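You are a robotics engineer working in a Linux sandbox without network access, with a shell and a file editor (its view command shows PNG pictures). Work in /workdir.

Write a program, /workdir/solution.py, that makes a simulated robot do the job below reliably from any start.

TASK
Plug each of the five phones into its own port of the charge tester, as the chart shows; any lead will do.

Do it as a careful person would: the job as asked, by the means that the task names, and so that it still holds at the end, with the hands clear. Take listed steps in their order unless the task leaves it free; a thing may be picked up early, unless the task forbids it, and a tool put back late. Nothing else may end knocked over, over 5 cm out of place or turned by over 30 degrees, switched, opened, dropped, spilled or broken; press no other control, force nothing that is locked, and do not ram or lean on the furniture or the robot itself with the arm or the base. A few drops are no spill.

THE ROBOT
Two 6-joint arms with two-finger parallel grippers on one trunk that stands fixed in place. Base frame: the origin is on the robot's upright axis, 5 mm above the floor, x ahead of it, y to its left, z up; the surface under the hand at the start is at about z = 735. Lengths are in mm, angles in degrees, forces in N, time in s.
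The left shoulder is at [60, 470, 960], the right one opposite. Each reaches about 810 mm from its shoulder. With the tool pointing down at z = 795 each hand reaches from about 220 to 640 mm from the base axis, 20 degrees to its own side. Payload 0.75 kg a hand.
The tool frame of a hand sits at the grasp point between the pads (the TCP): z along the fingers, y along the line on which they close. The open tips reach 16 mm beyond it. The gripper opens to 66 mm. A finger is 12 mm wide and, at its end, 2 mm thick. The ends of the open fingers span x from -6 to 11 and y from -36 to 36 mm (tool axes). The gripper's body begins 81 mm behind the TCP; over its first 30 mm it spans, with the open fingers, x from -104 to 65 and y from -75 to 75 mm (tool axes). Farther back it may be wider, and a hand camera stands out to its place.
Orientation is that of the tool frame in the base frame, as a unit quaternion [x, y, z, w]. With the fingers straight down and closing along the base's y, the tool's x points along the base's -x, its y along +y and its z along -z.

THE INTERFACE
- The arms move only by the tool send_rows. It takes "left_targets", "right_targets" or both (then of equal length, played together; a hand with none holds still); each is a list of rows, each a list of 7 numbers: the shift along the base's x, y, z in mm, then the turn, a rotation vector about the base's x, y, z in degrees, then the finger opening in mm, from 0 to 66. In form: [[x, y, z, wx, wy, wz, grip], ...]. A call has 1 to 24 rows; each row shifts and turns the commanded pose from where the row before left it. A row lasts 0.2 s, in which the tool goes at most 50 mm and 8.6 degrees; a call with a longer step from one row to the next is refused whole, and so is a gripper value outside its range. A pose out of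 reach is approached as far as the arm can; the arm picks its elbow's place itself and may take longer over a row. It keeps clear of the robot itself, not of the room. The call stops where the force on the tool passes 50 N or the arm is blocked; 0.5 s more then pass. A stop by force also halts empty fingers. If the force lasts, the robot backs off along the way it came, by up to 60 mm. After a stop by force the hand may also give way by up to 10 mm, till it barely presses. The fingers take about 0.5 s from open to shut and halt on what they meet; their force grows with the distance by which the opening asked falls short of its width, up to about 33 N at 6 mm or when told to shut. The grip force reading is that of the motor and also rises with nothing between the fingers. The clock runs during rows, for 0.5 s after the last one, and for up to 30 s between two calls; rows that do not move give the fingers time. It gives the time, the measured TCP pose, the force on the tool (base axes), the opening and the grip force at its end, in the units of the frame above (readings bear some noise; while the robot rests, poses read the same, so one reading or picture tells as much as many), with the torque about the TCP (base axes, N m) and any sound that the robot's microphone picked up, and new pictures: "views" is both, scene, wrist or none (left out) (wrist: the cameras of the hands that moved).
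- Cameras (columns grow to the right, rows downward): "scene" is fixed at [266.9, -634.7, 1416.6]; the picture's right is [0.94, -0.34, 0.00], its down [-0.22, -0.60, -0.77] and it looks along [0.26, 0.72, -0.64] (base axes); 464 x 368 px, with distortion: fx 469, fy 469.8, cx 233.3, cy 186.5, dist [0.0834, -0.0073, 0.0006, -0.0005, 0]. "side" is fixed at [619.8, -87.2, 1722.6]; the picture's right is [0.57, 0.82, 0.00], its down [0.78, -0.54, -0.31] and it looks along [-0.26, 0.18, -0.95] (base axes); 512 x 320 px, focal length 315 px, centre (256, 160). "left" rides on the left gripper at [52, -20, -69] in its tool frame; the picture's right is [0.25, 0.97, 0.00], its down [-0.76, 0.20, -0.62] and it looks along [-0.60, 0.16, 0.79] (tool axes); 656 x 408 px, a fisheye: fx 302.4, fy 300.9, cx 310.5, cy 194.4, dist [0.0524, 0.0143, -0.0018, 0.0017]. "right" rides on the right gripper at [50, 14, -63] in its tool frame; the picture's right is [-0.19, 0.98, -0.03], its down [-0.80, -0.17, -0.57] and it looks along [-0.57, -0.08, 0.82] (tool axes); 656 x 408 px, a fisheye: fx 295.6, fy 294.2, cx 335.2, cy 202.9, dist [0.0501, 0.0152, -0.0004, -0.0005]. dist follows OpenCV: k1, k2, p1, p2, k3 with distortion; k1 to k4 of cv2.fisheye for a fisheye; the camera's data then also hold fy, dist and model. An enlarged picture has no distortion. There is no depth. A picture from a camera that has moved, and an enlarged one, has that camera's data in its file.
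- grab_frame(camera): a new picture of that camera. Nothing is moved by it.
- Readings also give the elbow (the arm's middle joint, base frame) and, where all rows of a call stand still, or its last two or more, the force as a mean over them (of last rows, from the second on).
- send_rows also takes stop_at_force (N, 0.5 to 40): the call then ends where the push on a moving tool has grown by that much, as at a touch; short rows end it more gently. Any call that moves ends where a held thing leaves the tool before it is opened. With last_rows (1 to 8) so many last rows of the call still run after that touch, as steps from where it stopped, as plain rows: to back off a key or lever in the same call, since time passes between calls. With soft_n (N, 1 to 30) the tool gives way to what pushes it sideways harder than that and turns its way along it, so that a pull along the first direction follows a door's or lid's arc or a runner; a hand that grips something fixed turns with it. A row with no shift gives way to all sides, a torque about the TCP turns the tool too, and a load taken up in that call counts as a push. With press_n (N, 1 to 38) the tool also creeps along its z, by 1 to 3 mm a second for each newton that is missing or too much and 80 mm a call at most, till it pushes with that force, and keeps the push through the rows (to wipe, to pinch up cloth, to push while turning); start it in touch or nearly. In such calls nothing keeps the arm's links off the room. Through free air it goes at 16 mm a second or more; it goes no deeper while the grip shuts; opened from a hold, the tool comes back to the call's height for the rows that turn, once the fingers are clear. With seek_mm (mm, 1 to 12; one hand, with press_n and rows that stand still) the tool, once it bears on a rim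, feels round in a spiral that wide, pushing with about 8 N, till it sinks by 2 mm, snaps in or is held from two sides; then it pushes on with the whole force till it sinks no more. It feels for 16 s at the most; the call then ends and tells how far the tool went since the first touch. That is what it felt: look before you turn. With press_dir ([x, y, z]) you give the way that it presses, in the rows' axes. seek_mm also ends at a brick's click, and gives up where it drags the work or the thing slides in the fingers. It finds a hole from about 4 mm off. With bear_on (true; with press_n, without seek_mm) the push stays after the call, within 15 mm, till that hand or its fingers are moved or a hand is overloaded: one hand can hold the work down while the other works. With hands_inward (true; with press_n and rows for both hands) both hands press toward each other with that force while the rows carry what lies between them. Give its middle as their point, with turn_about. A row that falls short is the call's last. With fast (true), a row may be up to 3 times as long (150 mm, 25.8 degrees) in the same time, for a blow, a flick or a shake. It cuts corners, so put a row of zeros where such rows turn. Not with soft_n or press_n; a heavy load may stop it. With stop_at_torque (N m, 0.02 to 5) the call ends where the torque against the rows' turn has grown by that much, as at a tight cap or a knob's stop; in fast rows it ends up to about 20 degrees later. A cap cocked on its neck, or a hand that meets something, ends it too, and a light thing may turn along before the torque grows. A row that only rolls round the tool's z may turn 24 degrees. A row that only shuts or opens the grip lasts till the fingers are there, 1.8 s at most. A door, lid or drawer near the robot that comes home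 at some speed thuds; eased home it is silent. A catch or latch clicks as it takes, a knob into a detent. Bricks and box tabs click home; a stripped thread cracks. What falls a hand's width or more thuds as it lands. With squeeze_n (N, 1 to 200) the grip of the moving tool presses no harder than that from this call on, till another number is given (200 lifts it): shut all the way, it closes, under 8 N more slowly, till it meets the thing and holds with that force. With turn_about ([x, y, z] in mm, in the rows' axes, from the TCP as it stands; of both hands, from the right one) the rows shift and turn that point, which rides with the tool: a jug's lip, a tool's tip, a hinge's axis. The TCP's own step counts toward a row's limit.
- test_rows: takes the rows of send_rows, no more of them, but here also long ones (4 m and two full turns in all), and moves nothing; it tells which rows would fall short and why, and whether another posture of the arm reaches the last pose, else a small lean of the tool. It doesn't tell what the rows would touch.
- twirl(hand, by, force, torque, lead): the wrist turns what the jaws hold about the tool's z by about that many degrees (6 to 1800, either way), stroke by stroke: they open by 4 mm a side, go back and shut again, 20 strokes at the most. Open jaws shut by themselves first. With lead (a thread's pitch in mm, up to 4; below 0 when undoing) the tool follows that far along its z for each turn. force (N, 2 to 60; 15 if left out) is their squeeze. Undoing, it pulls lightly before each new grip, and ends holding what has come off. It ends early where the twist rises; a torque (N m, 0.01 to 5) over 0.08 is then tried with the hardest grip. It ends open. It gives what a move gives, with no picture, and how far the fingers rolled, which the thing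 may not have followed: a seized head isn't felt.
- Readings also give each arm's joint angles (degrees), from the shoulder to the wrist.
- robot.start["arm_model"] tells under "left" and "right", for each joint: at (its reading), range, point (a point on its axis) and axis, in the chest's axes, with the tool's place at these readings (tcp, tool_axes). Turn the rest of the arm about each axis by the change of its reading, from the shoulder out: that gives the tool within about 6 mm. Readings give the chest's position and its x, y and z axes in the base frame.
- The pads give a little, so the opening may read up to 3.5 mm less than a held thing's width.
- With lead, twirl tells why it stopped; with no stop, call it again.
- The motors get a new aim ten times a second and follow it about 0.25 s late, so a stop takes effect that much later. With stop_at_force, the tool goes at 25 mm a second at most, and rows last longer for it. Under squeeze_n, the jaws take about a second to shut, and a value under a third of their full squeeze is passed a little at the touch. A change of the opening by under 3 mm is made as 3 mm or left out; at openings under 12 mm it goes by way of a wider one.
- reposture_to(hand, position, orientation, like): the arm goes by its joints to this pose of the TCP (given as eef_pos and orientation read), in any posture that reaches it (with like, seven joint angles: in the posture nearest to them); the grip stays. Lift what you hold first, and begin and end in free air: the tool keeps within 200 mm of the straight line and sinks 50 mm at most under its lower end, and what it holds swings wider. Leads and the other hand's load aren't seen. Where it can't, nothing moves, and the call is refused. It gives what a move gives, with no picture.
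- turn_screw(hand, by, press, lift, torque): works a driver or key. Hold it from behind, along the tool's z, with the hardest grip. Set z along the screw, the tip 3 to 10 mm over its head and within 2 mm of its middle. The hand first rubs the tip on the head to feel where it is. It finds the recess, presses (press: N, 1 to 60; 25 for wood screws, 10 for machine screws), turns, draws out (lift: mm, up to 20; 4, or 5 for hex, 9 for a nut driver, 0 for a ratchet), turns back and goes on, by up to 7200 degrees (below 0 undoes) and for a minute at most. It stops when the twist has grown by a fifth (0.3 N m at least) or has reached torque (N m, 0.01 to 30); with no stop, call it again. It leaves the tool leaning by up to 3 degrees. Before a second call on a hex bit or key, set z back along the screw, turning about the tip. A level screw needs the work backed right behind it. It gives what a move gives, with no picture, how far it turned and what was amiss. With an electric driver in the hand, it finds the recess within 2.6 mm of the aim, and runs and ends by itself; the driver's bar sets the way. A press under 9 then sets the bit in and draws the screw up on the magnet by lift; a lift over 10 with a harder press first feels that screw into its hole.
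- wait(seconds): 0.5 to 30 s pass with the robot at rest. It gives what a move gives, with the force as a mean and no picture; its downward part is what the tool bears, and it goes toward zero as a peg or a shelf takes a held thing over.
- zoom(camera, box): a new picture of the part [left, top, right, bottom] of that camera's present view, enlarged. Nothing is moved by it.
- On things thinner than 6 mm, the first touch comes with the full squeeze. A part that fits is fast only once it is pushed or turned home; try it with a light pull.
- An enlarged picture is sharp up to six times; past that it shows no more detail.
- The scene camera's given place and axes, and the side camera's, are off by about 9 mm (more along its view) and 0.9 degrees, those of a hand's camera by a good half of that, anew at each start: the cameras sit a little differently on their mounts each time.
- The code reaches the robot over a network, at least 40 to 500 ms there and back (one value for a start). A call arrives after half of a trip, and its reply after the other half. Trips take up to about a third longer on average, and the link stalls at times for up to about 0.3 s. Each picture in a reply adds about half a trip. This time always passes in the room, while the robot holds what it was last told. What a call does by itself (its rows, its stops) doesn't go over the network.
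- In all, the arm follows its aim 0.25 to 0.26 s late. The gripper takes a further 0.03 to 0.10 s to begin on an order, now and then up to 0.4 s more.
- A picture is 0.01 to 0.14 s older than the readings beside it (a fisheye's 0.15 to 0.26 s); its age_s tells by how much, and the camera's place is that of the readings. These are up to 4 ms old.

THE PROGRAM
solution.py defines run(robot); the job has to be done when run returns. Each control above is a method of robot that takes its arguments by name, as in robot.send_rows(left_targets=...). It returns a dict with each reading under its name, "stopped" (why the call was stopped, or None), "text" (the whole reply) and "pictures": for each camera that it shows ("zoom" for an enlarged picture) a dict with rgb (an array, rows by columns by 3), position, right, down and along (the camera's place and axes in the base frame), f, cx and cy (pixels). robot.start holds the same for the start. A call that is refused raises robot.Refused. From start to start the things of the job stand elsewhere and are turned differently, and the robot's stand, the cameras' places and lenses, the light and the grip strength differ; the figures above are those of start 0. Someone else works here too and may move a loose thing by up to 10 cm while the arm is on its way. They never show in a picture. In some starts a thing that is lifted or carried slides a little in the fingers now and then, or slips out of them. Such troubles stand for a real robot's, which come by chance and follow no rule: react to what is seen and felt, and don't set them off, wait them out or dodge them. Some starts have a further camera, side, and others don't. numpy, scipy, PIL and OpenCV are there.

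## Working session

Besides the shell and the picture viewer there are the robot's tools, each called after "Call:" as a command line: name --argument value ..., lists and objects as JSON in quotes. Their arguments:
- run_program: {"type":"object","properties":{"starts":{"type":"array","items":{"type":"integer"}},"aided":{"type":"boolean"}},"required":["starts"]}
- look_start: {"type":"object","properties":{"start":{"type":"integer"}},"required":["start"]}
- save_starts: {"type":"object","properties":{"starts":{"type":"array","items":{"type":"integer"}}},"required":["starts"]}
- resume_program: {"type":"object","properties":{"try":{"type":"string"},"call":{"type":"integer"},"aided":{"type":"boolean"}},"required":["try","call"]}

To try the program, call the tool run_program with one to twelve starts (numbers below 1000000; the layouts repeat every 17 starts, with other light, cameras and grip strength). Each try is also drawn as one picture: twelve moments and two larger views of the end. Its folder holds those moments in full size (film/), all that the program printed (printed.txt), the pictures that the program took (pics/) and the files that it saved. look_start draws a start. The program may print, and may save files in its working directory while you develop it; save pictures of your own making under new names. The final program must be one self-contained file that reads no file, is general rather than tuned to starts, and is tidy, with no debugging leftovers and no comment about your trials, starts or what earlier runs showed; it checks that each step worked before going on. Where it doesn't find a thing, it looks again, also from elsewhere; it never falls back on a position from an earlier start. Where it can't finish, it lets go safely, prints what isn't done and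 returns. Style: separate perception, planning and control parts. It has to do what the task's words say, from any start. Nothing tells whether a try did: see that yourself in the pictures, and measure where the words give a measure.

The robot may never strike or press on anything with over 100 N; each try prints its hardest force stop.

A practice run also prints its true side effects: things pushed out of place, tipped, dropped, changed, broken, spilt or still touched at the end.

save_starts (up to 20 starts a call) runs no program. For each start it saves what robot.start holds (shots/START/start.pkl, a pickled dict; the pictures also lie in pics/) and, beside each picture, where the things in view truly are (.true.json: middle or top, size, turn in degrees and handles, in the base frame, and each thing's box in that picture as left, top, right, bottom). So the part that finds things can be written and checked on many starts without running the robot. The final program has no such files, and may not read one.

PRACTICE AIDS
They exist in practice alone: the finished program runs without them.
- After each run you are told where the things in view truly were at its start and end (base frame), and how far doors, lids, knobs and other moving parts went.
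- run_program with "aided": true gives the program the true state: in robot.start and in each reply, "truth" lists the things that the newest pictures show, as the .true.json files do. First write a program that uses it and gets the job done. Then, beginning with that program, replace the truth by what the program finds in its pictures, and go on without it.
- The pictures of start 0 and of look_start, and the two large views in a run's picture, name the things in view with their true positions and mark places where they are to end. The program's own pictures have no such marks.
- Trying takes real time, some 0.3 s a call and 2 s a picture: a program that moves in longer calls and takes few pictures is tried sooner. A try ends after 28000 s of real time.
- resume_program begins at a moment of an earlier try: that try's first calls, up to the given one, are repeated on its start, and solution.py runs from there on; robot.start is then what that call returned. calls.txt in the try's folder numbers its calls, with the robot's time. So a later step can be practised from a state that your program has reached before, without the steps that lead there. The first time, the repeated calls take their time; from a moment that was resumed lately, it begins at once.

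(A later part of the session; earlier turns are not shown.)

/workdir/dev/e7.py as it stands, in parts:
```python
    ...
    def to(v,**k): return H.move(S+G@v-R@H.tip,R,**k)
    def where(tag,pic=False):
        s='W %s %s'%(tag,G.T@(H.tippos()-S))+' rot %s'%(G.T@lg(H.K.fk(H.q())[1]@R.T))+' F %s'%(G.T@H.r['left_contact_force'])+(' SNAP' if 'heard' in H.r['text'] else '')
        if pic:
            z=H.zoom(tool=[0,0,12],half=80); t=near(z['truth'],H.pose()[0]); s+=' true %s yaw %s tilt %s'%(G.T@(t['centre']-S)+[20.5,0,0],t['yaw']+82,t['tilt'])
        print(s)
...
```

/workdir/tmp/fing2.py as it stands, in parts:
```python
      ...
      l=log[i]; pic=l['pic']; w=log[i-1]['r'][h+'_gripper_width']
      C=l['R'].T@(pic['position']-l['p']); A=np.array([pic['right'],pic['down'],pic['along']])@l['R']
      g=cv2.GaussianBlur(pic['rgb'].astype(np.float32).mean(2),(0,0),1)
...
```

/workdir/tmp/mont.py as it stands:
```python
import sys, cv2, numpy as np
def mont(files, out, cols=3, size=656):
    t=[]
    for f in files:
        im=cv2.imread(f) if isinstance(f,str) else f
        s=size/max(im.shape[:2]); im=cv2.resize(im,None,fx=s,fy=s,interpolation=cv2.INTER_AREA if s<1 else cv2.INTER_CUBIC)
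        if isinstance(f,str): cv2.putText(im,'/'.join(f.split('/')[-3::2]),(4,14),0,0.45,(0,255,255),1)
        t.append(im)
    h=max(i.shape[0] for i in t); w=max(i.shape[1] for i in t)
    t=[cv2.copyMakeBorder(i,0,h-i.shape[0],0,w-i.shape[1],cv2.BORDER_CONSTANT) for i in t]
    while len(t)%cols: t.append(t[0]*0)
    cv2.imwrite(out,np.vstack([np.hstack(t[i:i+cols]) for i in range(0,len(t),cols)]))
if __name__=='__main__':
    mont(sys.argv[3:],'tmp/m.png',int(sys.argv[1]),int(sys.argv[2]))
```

View /workdir/tmp/m.png

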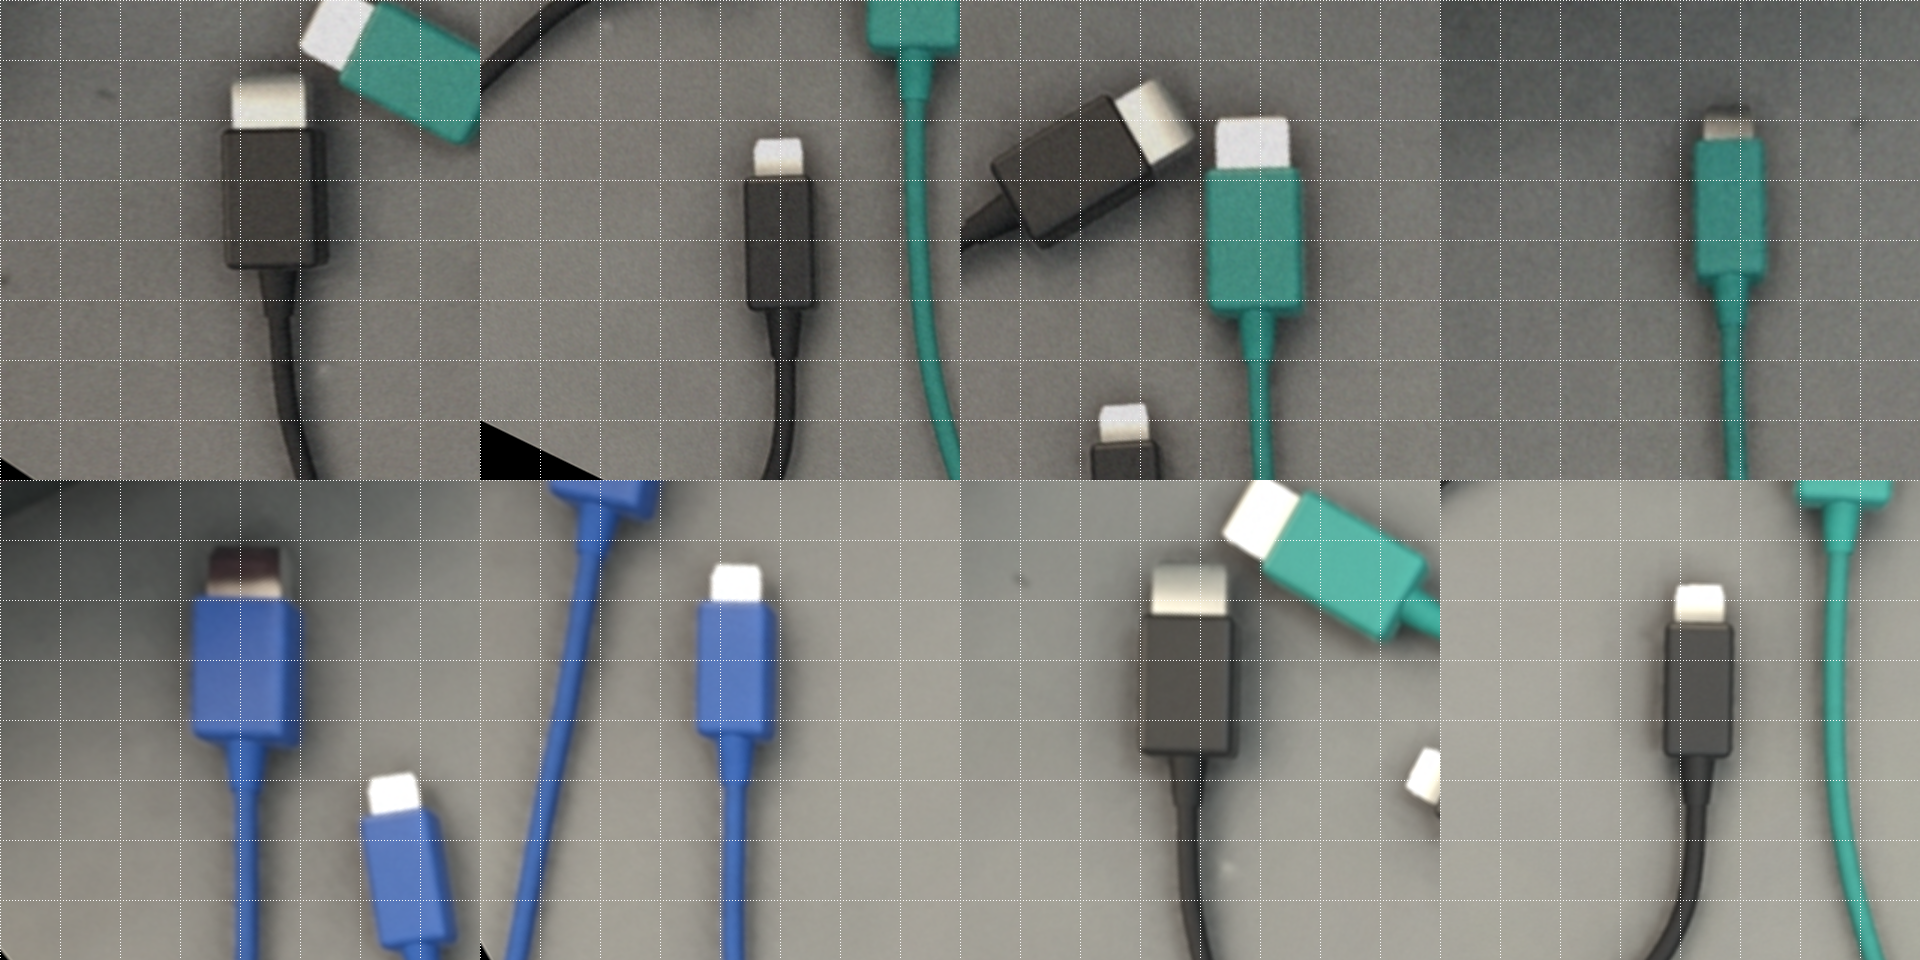

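```bash
mkdir -p /workdir/src && cd /workdir && cat > src/a_geometry.py <<'E'
"""Plug five phones into the ports of a charge tester, as its chart shows.

Lengths are in mm, angles in degrees and forces in N. A pose is a 4 x 4 matrix. The x axis of a plug's or a
socket's pose points the way in which the plug goes in, and its z axis points up.
"""
import itertools
from dataclasses import dataclass, field

import cv2
import numpy as np
from scipy.optimize import least_squares, linear_sum_assignment
from scipy.spatial import ConvexHull
from scipy.spatial.transform import Rotation


class Trouble(Exception):
    """A step did not work."""


# ======================================================================================================================
# Geometry
# ======================================================================================================================

def unit(v):
    return v / (np.linalg.norm(v, axis=-1, keepdims=True) + 1e-12)


def rotation(vector):
    return Rotation.from_rotvec(np.array(vector, float), degrees=True).as_matrix()


def pose(place=(0, 0, 0), turn=(0, 0, 0)):
    result = np.eye(4)
    result[:3, :3], result[:3, 3] = cv2.Rodrigues(np.radians(np.array(turn, float)))[0], place
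    return result


def level(place, heading):
    return pose(place, (0, 0, heading))


def heading_of(frame):
    return np.degrees(np.arctan2(frame[1, 0], frame[0, 0]))


def wrap(angle):
    return (angle + 180) % 360 - 180


def apply(frame, points):
    return np.asarray(points, float) @ frame[:3, :3].T + frame[:3, 3]


def inverse(frame):
    return np.linalg.inv(frame)


def difference(to, start):
    """The shift and the rotation vector that lead from one pose to another."""
    turn = Rotation.from_matrix(to[:3, :3] @ start[:3, :3].T).as_rotvec(degrees=True)
    return np.r_[to[:3, 3] - start[:3, 3], turn]


def grid(*axes):
    return np.stack(np.meshgrid(*axes, indexing="ij"), -1).reshape(-1, len(axes)).astype(float)


class Solid:
    """A convex body, given by its corners."""

    def __init__(self, corners):
        self.planes = np.unique(ConvexHull(corners).equations.round(6), axis=0)

    def hides(self, eye, points):
        normals, offsets = self.planes[:, :3], self.planes[:, 3]
        rate = (points - eye) @ normals.T
        crossing = -(normals @ eye + offsets) / np.where(np.abs(rate) < 1e-9, 1e-9, rate)
        enters = np.where(rate < 0, crossing, 0).max(1)
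        leaves = np.where(rate < 0, np.inf, crossing).min(1)
        return enters < np.minimum(leaves, 1)

    def distance(self, points):
        return (points @ self.planes[:, :3].T + self.planes[:, 3]).max(-1)


class Chain:
    """Kinematics of one six-joint arm."""
    JOINTS = [0, 1, 3, 4, 5, 6]

    def __init__(self, model, chest):
        self.zero = np.array(model["at"])[self.JOINTS]
        self.limits = np.array(model["range"])[self.JOINTS]
        self.points = np.array(model["point"])[self.JOINTS] + chest
        self.axes = unit(np.array(model["axis"])[self.JOINTS])
        self.tool = pose(np.array(model["tcp"]) + chest)
        self.tool[:3, :3] = Rotation.from_matrix(np.array(model["tool_axes"]).T).as_matrix()

    def links(self, angles):
        """The tool's pose, and each joint's axis and a point on it."""
        frame, axes, points = np.eye(4), [], []
        for axis, point, change in zip(self.axes, self.points, angles - self.zero):
            axes.append(frame[:3, :3] @ axis)
            points.append(frame[:3, :3] @ point + frame[:3, 3])
            joint = pose(turn=axis * change)
            joint[:3, 3] = point - joint[:3, :3] @ point
            frame = frame @ joint
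        return frame @ self.tool, np.array(axes), np.array(points)

    def forward(self, angles):
        return self.links(angles)[0]

    def jacobian(self, angles, spot=(0, 0, 0)):
        """Shift of a spot in the tool, and turn of the tool, for a degree of each joint."""
        tool, axes, points = self.links(angles)
        return np.vstack([np.radians(np.cross(axes, apply(tool, spot) - points)).T, axes.T])

    def solve(self, target, angles):
        """The joint angles near the given ones that bring the tool to a pose, or None."""
        angles = np.array(angles, float)
        for _ in range(40):
            error = difference(target, self.forward(angles))
            if np.abs(error).max() < 1e-3:
                return angles
            jacobian = self.jacobian(angles)
            step = np.linalg.solve(jacobian.T @ jacobian + 1e-6 * np.eye(6), jacobian.T @ error)
            angles += step * min(1, 20 / np.abs(step).max())
        return None


E
cat > src/b_vision.py <<'E'
# ======================================================================================================================
# Perception: pictures, and fitting the outlines of known shapes to them
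# ======================================================================================================================

def sample(image, pixels):
    flat = pixels.reshape(-1, pixels.shape[-2], 2).astype(np.float32)
    values = cv2.remap(image, flat, None, cv2.INTER_LINEAR)
    return values.reshape(pixels.shape[:-1] + image.shape[2:])


class View:
    """An undistorted picture, with the pose of its camera and of the tool that carries the camera."""

    def __init__(self, picture, camera, tool=None):
        self.rgb = picture["rgb"].astype(np.float32)
        self.size = np.array(self.rgb.shape[1::-1])
        self.focal, self.centre = picture["f"], np.array([picture["cx"], picture["cy"]])
        self.camera, self.tool = camera, tool
        self._edges = {}

    @property
    def eye(self):
        return self.camera[:3, 3]

    def project(self, points):
        seen = (points - self.eye) @ self.camera[:3, :3]
        return seen[..., :2] / np.maximum(seen[..., 2:], 1e-3) * self.focal + self.centre

    def shows(self, points, margin=2):
        pixels = self.project(points)
        return ((pixels > margin) & (pixels < self.size - 1 - margin)).all(-1)

    def on_level(self, pixels, height):
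        flat = (np.asarray(pixels, float) - self.centre) / self.focal
        rays = np.concatenate([flat, np.ones_like(flat[..., :1])], -1) @ self.camera[:3, :3].T
        return self.eye + rays * (height - self.eye[2]) / np.minimum(rays[..., 2:], -0.05)

    def colours(self, points):
        return sample(self.rgb, self.project(points))

    def edges(self, blur):
        """The direction of the edge at each pixel, as a vector at twice its angle that is about 1 long on any edge
        which stands out from the grain, whatever its contrast."""
        if not self._edges:
            smooth = cv2.GaussianBlur(self.rgb, (0, 0), 1.2)
            dx, dy = (cv2.Scharr(smooth, -1, *order) / 32 for order in ((1, 0), (0, 1)))
            xx, yy, xy = (dx * dx).sum(2), (dy * dy).sum(2), (dx * dy).sum(2)
            energy = xx + yy
            floor = 8 * np.median(energy) + 1 + 0.5 * cv2.dilate(energy, np.ones((5, 5), np.uint8))
            self._edges[0] = np.dstack([xx - yy, 2 * xy]) * (1.5 / (energy + floor))[..., None].astype(np.float32)
        if blur not in self._edges:
            self._edges[blur] = cv2.GaussianBlur(self._edges[0], (0, 0), blur)
        return self._edges[blur]

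    def trace(self, shape, frame, scale=1.0):
        """The points of a shape's outline that are in sight, with their pixels, normals and weights."""
        points, tangents, weights = shape.outline(apply(inverse(frame), self.eye) / scale)
        pixels = self.project(apply(frame, points * scale))
        along = self.project(apply(frame, (points + 0.01 * tangents) * scale)) - pixels
        weights = weights * np.linalg.norm(along, axis=1)
        return points, pixels, unit(along)[:, ::-1] * (1, -1), weights / weights.sum()


def doubled(normals):
    return np.c_[normals[:, 0] ** 2 - normals[:, 1] ** 2, 2 * normals[:, 0] * normals[:, 1]]


def strokes(lines, spacing):
    """Points along (start, end, weight) lines, with the piece of line and the weight that each stands for."""
    starts, ends, weights = (np.array(part, float) for part in zip(*lines))
    counts = np.maximum(1, np.round(np.linalg.norm(ends - starts, axis=1) / spacing)).astype(int)
    line = np.repeat(np.arange(len(counts)), counts)
    pieces = ((ends - starts) / counts[:, None])[line]
    rank = np.arange(len(line)) - np.repeat(np.cumsum(counts) - counts, counts)
    return starts[line] + pieces * (rank[:, None] + 0.5), pieces, weights[line]


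@dataclass
class Fit:
    frame: np.ndarray
    scale: float
    quality: float

    @property
    def place(self):
        return self.frame[:3, 3]


def align(sights, frame, spread, scale=1.0, count=250):
    """Fit a shape to one or more (view, shape) pairs by an annealed search round a first guess.

    spread tells how far the guess may be off: three shifts and three turns in its own axes, and its relative size.
    """
    spread = np.array(spread, float)
    free = np.diag(spread)[spread > 0]
    chance = np.random.default_rng(0)

    def placed(guess):
        change = guess @ free
        return frame @ pose(change[:3], change[3:6]), scale * (1 + change[6])

    def pixels_of(view, points, guesses):
        changes = guesses @ free
        turned = points @ rotation(changes[:, 3:6]).transpose(0, 2, 1) * scale * (1 + changes[:, 6, None, None])
        return view.project(apply(frame, turned + changes[:, None, :3]))

    def scores(traces, guesses, blur):
        return np.mean([np.tensordot(sample(view.edges(blur), pixels_of(view, points, guesses)),
                                     doubled(normals) * weights[:, None], 2)
                        for view, (points, _, normals, weights) in traces], 0)

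    best, step = np.zeros((1, len(free))), None
    while step is None or step > 0.15:
        traces = [(view, view.trace(shape, *placed(best[0]))) for view, shape in sights]
        metric = 0
        for view, (points, pixels, normals, weights) in traces:
            rates = ((pixels_of(view, points, best[0] + 1e-3 * np.eye(len(free))) - pixels) * normals).sum(2) * 1e3
            metric = metric + (rates * weights) @ rates.T / len(traces)
        if step is None:
            step = max(np.sqrt(np.trace(metric)) / 4, 1.5)
            guesses = chance.normal(size=(5 * count, len(free)))
        else:
            scatter = np.linalg.inv(metric * len(free) / step ** 2 + 4 * np.eye(len(free)))
            guesses = best[chance.integers(len(best), size=count)]
            guesses = guesses + chance.normal(size=guesses.shape) @ np.linalg.cholesky(scatter).T
            step *= 0.72
        guesses = np.vstack([best, guesses])
        blur = 2 ** int(np.clip(np.round(np.log2(step)), 0, 3))
        merit = scores(traces, guesses, blur) * np.hypot(1, blur / 1.5) - 0.004 * (guesses ** 2).sum(1)
        best = guesses[np.argsort(-merit)[:25 if step > 1.5 else 8]]
    return Fit(*placed(best[0]), scores(traces, best[:1], 1)[0])


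def scan(view, shape, height, headings, scale=1.0, tiles=3, most=12):
    """Rough poses of a level shape at a known height, wherever the picture resembles it; the best come first."""
    reach = 48
    edges = cv2.copyMakeBorder(view.edges(2)[::2, ::2], *[reach] * 4, cv2.BORDER_CONSTANT)
    rows, columns = (np.linspace(0, n - 2 * reach, tiles + 1).astype(int) for n in edges.shape[:2])
    scores = np.zeros((len(headings), rows[-1], columns[-1]), np.float32)
    for (top, bottom), (left, right) in itertools.product(zip(rows, rows[1:]), zip(columns, columns[1:])):
        middle = np.array([left + right, top + bottom])
        for index, heading in enumerate(headings):
            _, pixels, normals, weights = view.trace(shape, level(view.on_level(middle, height), heading), scale)
            cells = np.clip(np.round((pixels - middle) / 2).astype(int), -reach, reach) + reach
            (u, v), (width, depth) = cells.min(0), np.ptp(cells, axis=0)
            pattern = np.zeros((depth + 1, width + 1, 2), np.float32)
            np.add.at(pattern, (cells[:, 1] - v, cells[:, 0] - u), doubled(normals) * weights[:, None])
            window = edges[top + v:bottom + v + depth, left + u:right + u + width]
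            scores[index, top:bottom, left:right] = cv2.matchTemplate(window, pattern, cv2.TM_CCORR)
    peak = scores.max(0)
    spots = np.argwhere((peak == cv2.dilate(peak, np.ones((7, 7), np.uint8))) & (peak > 0.12))
    spots = sorted(spots, key=lambda spot: -peak[tuple(spot)])[:most]
    return [level(view.on_level((2 * u, 2 * v), height), headings[scores[:, v, u].argmax()]) for v, u in spots]


# ======================================================================================================================
# Perception: the shapes of fingers, sockets and plugs
# ======================================================================================================================

class Fingers:
    """The ends of both fingers in the tool's frame, at a given opening."""
    RIM = np.array([[15.75, 15.05, -14], [9.85, 1.8, 16], [10, 0, 16], [-0.1, 0, 16], [-10.6, 2.9, -14]])
    SOLID = Solid(np.vstack([RIM, [[-0.1, 1.8, 16], [-10.6, 15.05, -14], [17, 2.9, -14]]]))

    def __init__(self, opening):
        self.offset = np.array([0, opening / 2, 0])

    def outline(self, eye):
        rims = [(self.RIM + self.offset) * (1, side, 1) for side in (1, -1)]
        return strokes([(a, b, 1) for rim in rims for a, b in zip(rim, rim[1:])], 1.5)

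    def hide(self, eye, points):
        return np.any([self.SOLID.hides(eye * flip - self.offset, points * flip - self.offset)
                       for flip in ((1, 1, 1), (1, -1, 1))], 0)


class Rim:
    """The frame round a socket's mouth."""

    def __init__(self, width, height, border):
        lines = []
        for extra in (0, border):
            corners = np.array([[0, 1, 1], [0, -1, 1], [0, -1, -1], [0, 1, -1]]) * (0, width / 2 + extra,
                                                                                    height / 2 + extra)
            lines += [(a, b, 1 + (a[1] == b[1])) for a, b in zip(corners, np.roll(corners, 1, 0))]
        self.lines = strokes(lines, 1.2)

    def outline(self, eye):
        return self.lines


class PlugShape:
    """A rounded body about the origin, with a metal nose ahead of it and a sleeve and the cord behind."""
    ROUNDING, SLEEVE, CORD = 1.2, 8.0, 1.8

    def __init__(self, body, nose):
        self.half, self.nose = np.array(body) / 2, np.array(nose) * (1, 0.5, 0.5)
        self.reach = self.half[0] + self.nose[0]
        self.core = Solid(grid((1, -1), (1, -1), (1, -1)) * (self.half - 0.5))
        ring = np.array([[0, np.cos(a), np.sin(a)] for a in np.arange(6) * np.pi / 3])
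        self.sleeve = Solid(np.vstack([ring * 3.6 - (self.half[0], 0, 0), ring * 2.2 - (self.half[0] + 14, 0, 0)]))

    def body_lines(self, eye):
        lines, axes = [], np.eye(3)
        for i, j, k in ((0, 1, 2), (1, 2, 0), (2, 0, 1)):
            for one, other in itertools.product((axes[j], -axes[j]), (axes[k], -axes[k])):
                middle = (one + other) * (self.half - self.ROUNDING)
                a, b = (eye - middle) @ one, (eye - middle) @ other
                if max(a, b) > 0:
                    crease = min(a, b) > 0
                    bulge = one + other if crease else one * abs(b) + other * abs(a)
                    middle = middle + self.ROUNDING * bulge / np.sqrt(bulge @ bulge)
                    span = axes[i] * (self.half[i] - self.ROUNDING)
                    lines.append((middle - span, middle + span, 0.4 if crease else 1))
        return lines

    def outline(self, eye):
        front, (_, y, z) = self.half[0], self.nose
        end = self.reach - 1
        sides = [z if abs(eye[1]) < y or side * eye[1] < 0 else -z for side in (1, -1)]
        nose = [((front, y, sides[0]), (end, y, sides[0]), 0.7), ((front, -y, sides[1]), (end, -y, sides[1]), 0.7),
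                ((end, y, z), (end, -y, z), 0.7)]
        tail = []
        for out in unit(np.array([[0, eye[2], -eye[1]], [0, -eye[2], eye[1]]])):
            neck = np.array([-front - self.SLEEVE, 0, 0])
            tail += [(out * 3.2 - (front, 0, 0), out * 2.15 + neck, 1),
                     (out * self.CORD + neck, out * self.CORD + neck - (6, 0, 0), 0.7)]
        body, rest = strokes(self.body_lines(eye), 1.5), strokes(nose + tail, 1.5)
        seen = ~np.r_[self.sleeve.hides(eye, body[0]), self.core.hides(eye, rest[0])]
        return tuple(np.concatenate(parts)[seen] for parts in zip(body, rest))


@dataclass(eq=False)
class Kind:
    """A kind of plug and the socket that takes it, at their nominal size."""
    name: str
    plug: PlugShape
    rim: Rim


WIDE = Kind("wide", PlugShape((23, 16, 9), (10, 12, 4.5)), Rim(12.8, 5.3, 0.6))
SLIM = Kind("slim", PlugShape((22, 11.8, 7.6), (6.5, 8.3, 2.6)), Rim(9.0, 3.3, 0.6))


E
cat > tmp/lib.py <<'E'
import pickle,sys,glob,time
sys.path.insert(0,'/workdir/tmp')
from mont import mont
import types
_src=''.join(open(f).read() for f in sorted(glob.glob('/workdir/src/[a-y]_*.py')))
open('/workdir/tmp/sol.py','w').write(_src)
from sol import *
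import sol
np.set_printoptions(precision=2,suppress=True,linewidth=200)
def picview(pic):
    T=np.eye(4); T[:3,:3]=np.array([pic['right'],pic['down'],pic['along']]).T; T[:3,3]=pic['position']
    return View(pic,T)
def bgr(view,gamma=1): return np.ascontiguousarray((255*(view.rgb[:,:,::-1]/255)**gamma).astype(np.uint8))
def draw(im,view,shape,frame,scale=1,col=(0,0,255),text=None):
    px=view.trace(shape,frame,scale)[1]
    for u,v in px: cv2.circle(im,(int(round(u*8)),int(round(v*8))),6,col,-1,cv2.LINE_AA,3)
    if text: cv2.putText(im,text,(int(px[:,0].max())+2,int(px[:,1].mean())),0,.45,col,1,cv2.LINE_AA)
E
cat > tmp/t1.py <<'E'
from lib import *
ims=[]
for s in (17,22,25,28,31):
    st,log=pickle.load(open('runs/007_start%d/log.pkl'%s,'rb'))
    for i in (9,22):
        v=picview(log[i]['pic']); im=bgr(v,.7); t=time.time()
        c=scan(v,WIDE.rim,778,[-15,0,15],tiles=5,most=10); t1=time.time()
        fits=[align([(v,WIDE.rim)],f,[1,1,0,0,0,7,.07],count=80) for f in c]
        print(s,i,'%.2f %.2f'%(t1-t,time.time()-t1),np.array([f.quality for f in fits]))
        for f in fits: draw(im,v,WIDE.rim,f.frame,f.scale,text='%.2f'%f.quality)
        ims.append(im)
mont(ims[:8],'tmp/m.png',4,490)
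E
PYTHONPATH=tmp python3 tmp/t1.py
```

```text
Traceback (most recent call last):
  File "/workdir/tmp/t1.py", line 1, in <module>
    from lib import *
  File "/workdir/tmp/lib.py", line 3, in <module>
    from mont import mont
  File "/workdir/tmp/mont.py", line 1, in <module>
    import sys, cv2, numpy as np
ModuleNotFoundError: No module named 'cv2'
```

View /workdir/tmp/m.png

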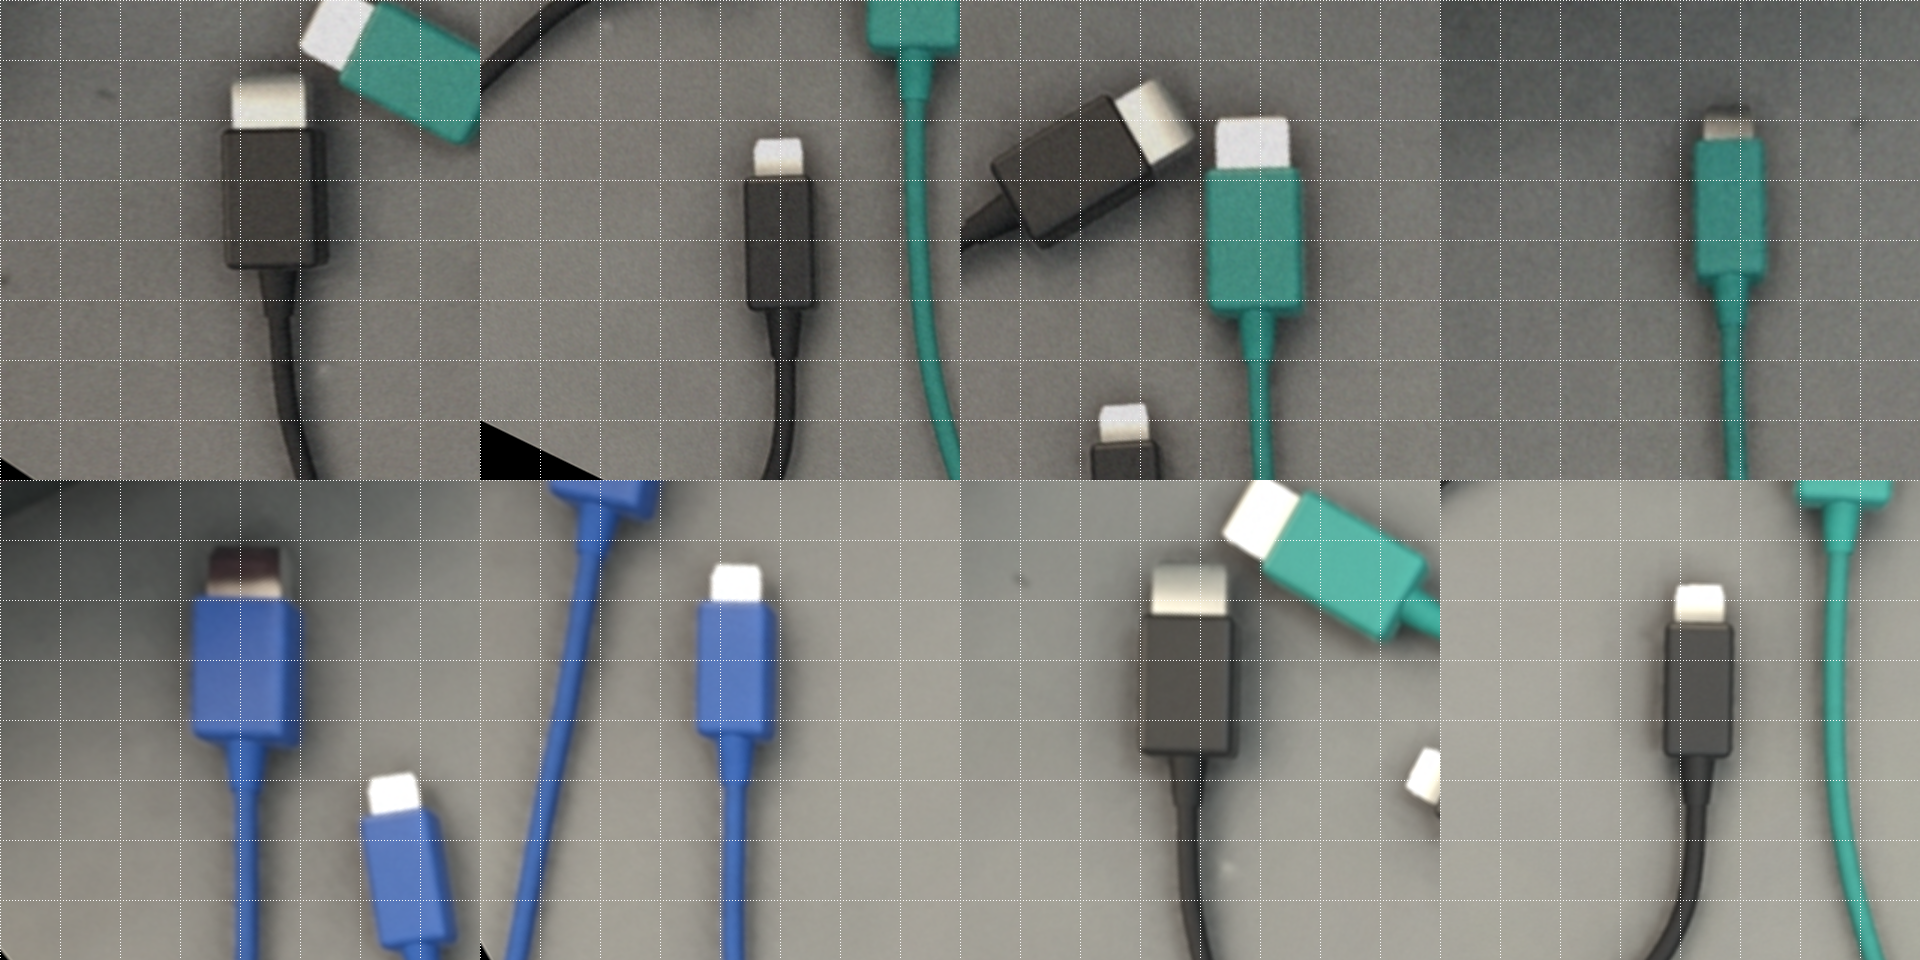

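```bash
cd /workdir && python3 tmp/t1.py
```

```text
17 9 0.11 0.05 [0.57 0.56 0.55 0.54 0.55 0.4  0.37 0.33 0.36 0.37]
17 22 0.10 0.05 [0.57 0.57 0.57 0.55 0.57 0.33 0.41 0.39 0.41 0.42]
22 9 0.10 0.05 [0.58 0.58 0.58 0.57 0.57 0.43 0.38 0.35 0.31 0.38]
22 22 0.09 0.05 [0.59 0.56 0.57 0.41 0.53 0.35 0.4  0.31 0.37 0.53]
25 9 0.10 0.05 [0.47 0.6  0.38 0.46 0.67 0.34 0.67 0.37 0.37 0.37]
25 22 0.09 0.05 [0.5  0.63 0.45 0.45 0.64 0.53 0.53 0.54 0.54 0.54]
28 9 0.09 0.05 [0.53 0.53 0.53 0.49 0.34 0.46 0.38 0.42 0.24 0.51]
28 22 0.09 0.05 [0.51 0.54 0.41 0.52 0.42 0.35 0.35 0.49 0.43 0.36]
31 9 0.09 0.05 [0.5  0.54 0.55 0.55 0.54 0.38 0.55 0.54 0.42 0.36]
31 22 0.09 0.05 [0.56 0.56 0.58 0.45 0.5  0.32 0.47 0.45 0.37 0.39]
```

View /workdir/tmp/m.png

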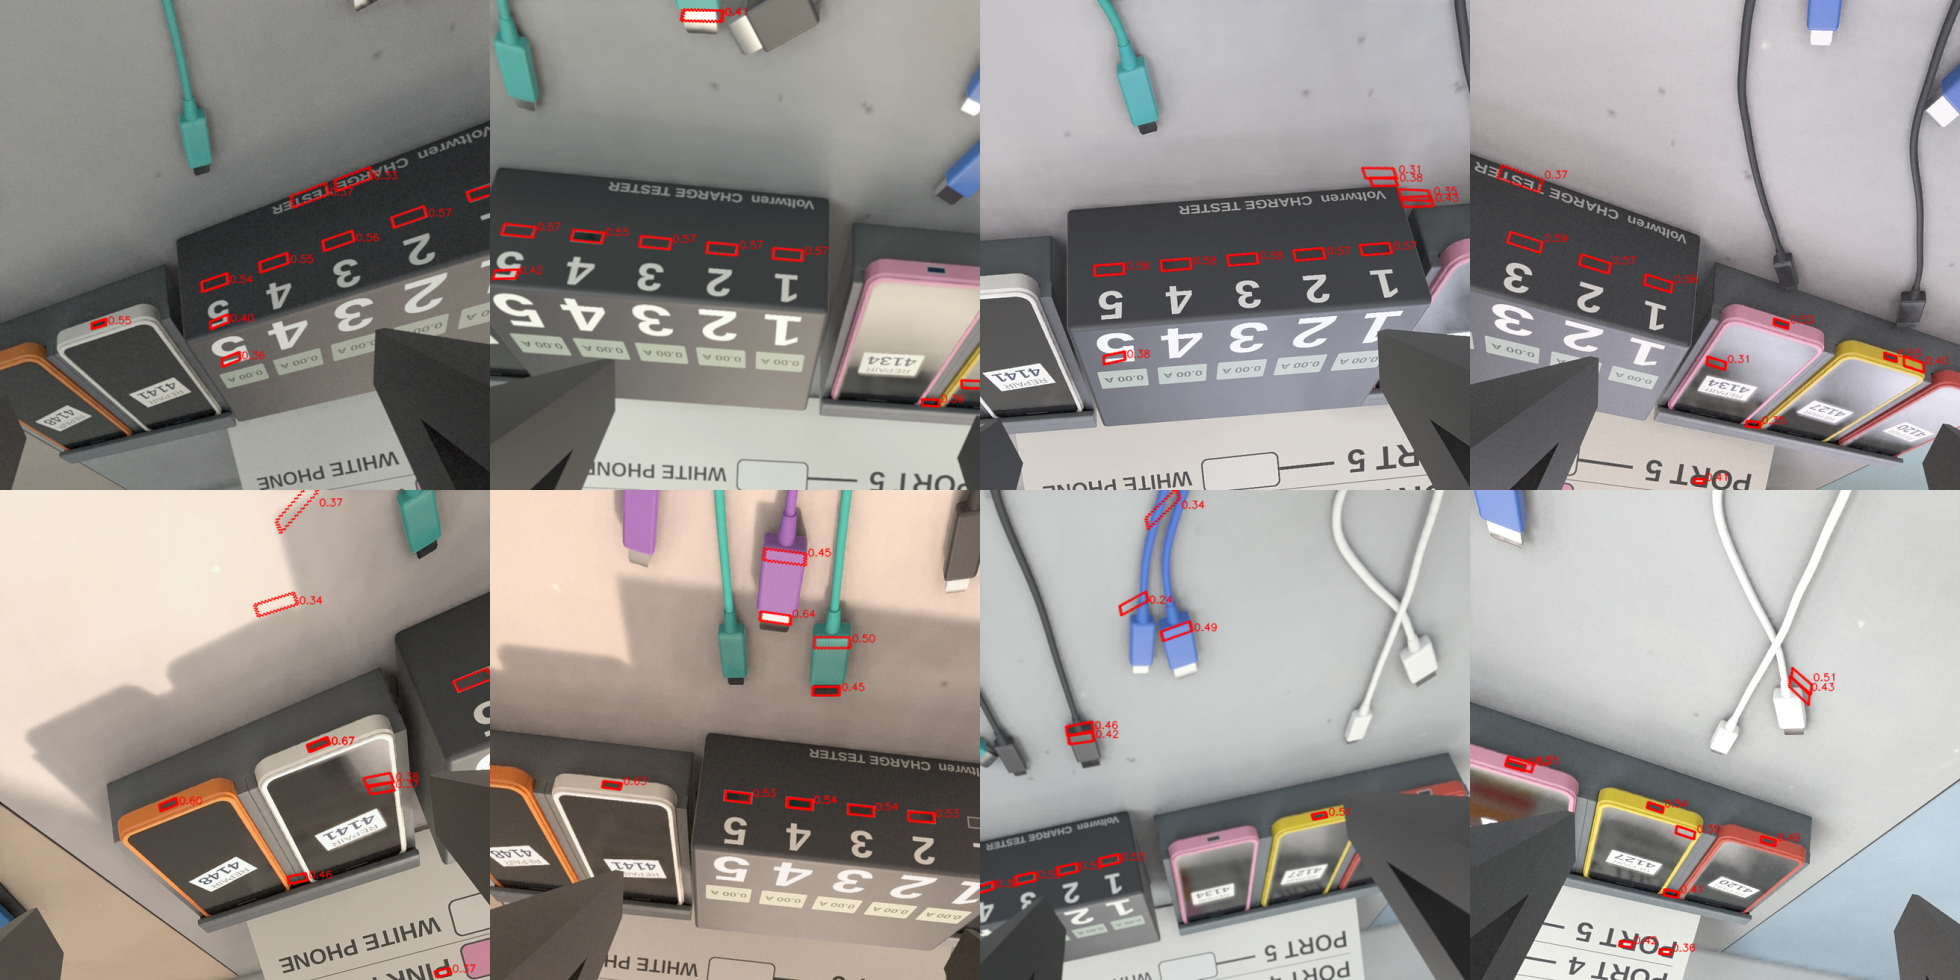

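```bash
cd /workdir && cat > tmp/t2.py <<'E'
from lib import *
ims=[]
for s in (17,22,25,28,31):
    st,log=pickle.load(open('runs/007_start%d/log.pkl'%s,'rb'))
    for h,ii in (('right',(13,15)),('left',(26,28))):
        sights=[]
        for i in ii:
            l=log[i]; v=picview(l['pic']); T=np.eye(4); T[:3,:3]=l['R']; T[:3,3]=l['p']; v.camera=inverse(T)@v.camera
            sights.append((v,Fingers(log[i-1]['r'][h+'_gripper_width'])))
        t=time.time(); f=align(sights,np.eye(4),[4,3,4,0,0,0,0]); f=align(sights,f.frame,[.5,.5,.5,.5,.5,.5,0]); print(h,apply(f.frame,[0,0,16])-[0,0,16],difference(f.frame,np.eye(4))[3:],'%.2f %.2f'%(f.quality,time.time()-t))
    z=np.median([t['centre'][2] for t in st['truth'] if 'plug' in t['name']])
    for i in (5,7,18,20):
        v=picview(log[i]['pic']); im=bgr(v,.8); t=time.time()
        fits=[]
        for kind in (WIDE,SLIM):
            c=scan(v,kind.plug,z,np.arange(-180,180,10),most=12)
            fits+=[(align([(v,kind.plug)],f,[1.5,1.5,0,0,0,6,.04],count=100),kind) for f in c]
        fits.sort(key=lambda f:-f[0].quality); keep=[]
        for f,k in fits:
            if all(np.linalg.norm(f.place-g.place)>10 for g,_ in keep): keep.append((f,k))
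        print(s,i,'%.2f'%(time.time()-t),np.array([f.quality for f,k in keep]))
        for f,k in keep:
            if f.quality>.3: draw(im,v,k.plug,f.frame,f.scale,col=(0,0,255) if k is WIDE else (0,140,0),text='%.2f'%f.quality)
        if keep and keep[0][0].quality>.4: ims.append(im)
mont(ims[3:15],'tmp/m.png',4,490)
E
python3 tmp/t2.py
```

```text
right [ 3.01  1.55 -3.3 ] [0.   0.03 0.11] 0.59 0.21
left [-4.98  0.19  1.2 ] [ 0.01 -0.53  0.1 ] 0.63 0.18
17 5 1.43 [0.65 0.63 0.41 0.38 0.38 0.37 0.36 0.35 0.35 0.31 0.28]
17 7 1.43 [0.71 0.66 0.64 0.61 0.55 0.51 0.41 0.39 0.38 0.37 0.34 0.31 0.31]
17 18 1.45 [0.72 0.7  0.7  0.63 0.47 0.47 0.45 0.44 0.43 0.43]
17 20 1.43 [0.73 0.71 0.67 0.67 0.64 0.6  0.48 0.46 0.41 0.4 ]
right [1.53 3.55 0.06] [0.13 0.06 0.42] 0.51 0.16
left [-1.79  1.04 -1.89] [ 0.45 -0.16  0.09] 0.60 0.16
22 5 1.45 [0.67 0.6  0.46 0.45 0.43 0.4  0.37 0.36 0.35 0.35 0.32 0.31 0.3 ]
22 7 1.48 [0.73 0.72 0.5  0.44 0.43 0.43 0.42 0.42 0.41 0.27]
22 18 1.47 [0.67 0.6  0.56 0.49 0.42 0.41 0.39 0.34 0.34 0.27 0.26]
22 20 1.47 [0.72 0.66 0.66 0.65 0.47 0.4  0.39 0.38 0.34 0.32 0.32]
right [1.59 2.94 3.61] [0.22 0.07 0.03] 0.54 0.17
left [-5.77  0.1  -4.94] [-0.36 -0.03 -0.24] 0.58 0.17
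25 5 1.50 [0.42 0.41 0.39 0.38 0.38 0.36 0.36 0.35 0.34 0.34 0.34 0.32 0.32 0.3 ]
25 7 1.49 [0.68 0.58 0.57 0.49 0.44 0.42 0.42 0.41 0.4  0.38 0.37]
25 18 1.47 [0.66 0.63 0.63 0.6  0.44 0.43 0.43 0.43 0.42 0.41 0.4  0.4  0.37 0.35 0.34]
25 20 1.45 [0.69 0.68 0.65 0.62 0.61 0.6  0.57 0.51 0.5  0.5  0.47 0.47 0.44 0.38]
right [ 3.34 -0.97  7.26] [0.83 0.16 0.26] 0.69 0.15
left [-1.64 -0.51  5.68] [0.5  0.22 1.12] 0.53 0.16
28 5 1.42 [0.68 0.67 0.59 0.56 0.45 0.45 0.44 0.43 0.43 0.41 0.4 ]
28 7 1.41 [0.73 0.7  0.6  0.58 0.54 0.53 0.51 0.51 0.5  0.46 0.44 0.35]
28 18 1.42 [0.29 0.25 0.24 0.24 0.23 0.22 0.21 0.21 0.21 0.2  0.2  0.2  0.2 ]
28 20 1.44 [0.68 0.65 0.6  0.59 0.46 0.45 0.44 0.38]
right [ 1.82  3.96 -1.34] [0.67 0.26 0.07] 0.46 0.16
left [ 2.27 -0.62  3.26] [-0.13 -0.35  0.46] 0.68 0.15
31 5 1.44 [0.66 0.62 0.6  0.46 0.42 0.42 0.42 0.38 0.38 0.38 0.35 0.34 0.33]
31 7 1.43 [0.58 0.57 0.55 0.45 0.45 0.44 0.44 0.4  0.4  0.4  0.39 0.35 0.31]
31 18 1.50 [0.57 0.48 0.43 0.42 0.41 0.4  0.39 0.37 0.33 0.31 0.3 ]
31 20 1.44 [0.7  0.64 0.61 0.6  0.52 0.48 0.46 0.45 0.44 0.39 0.37 0.35]
```

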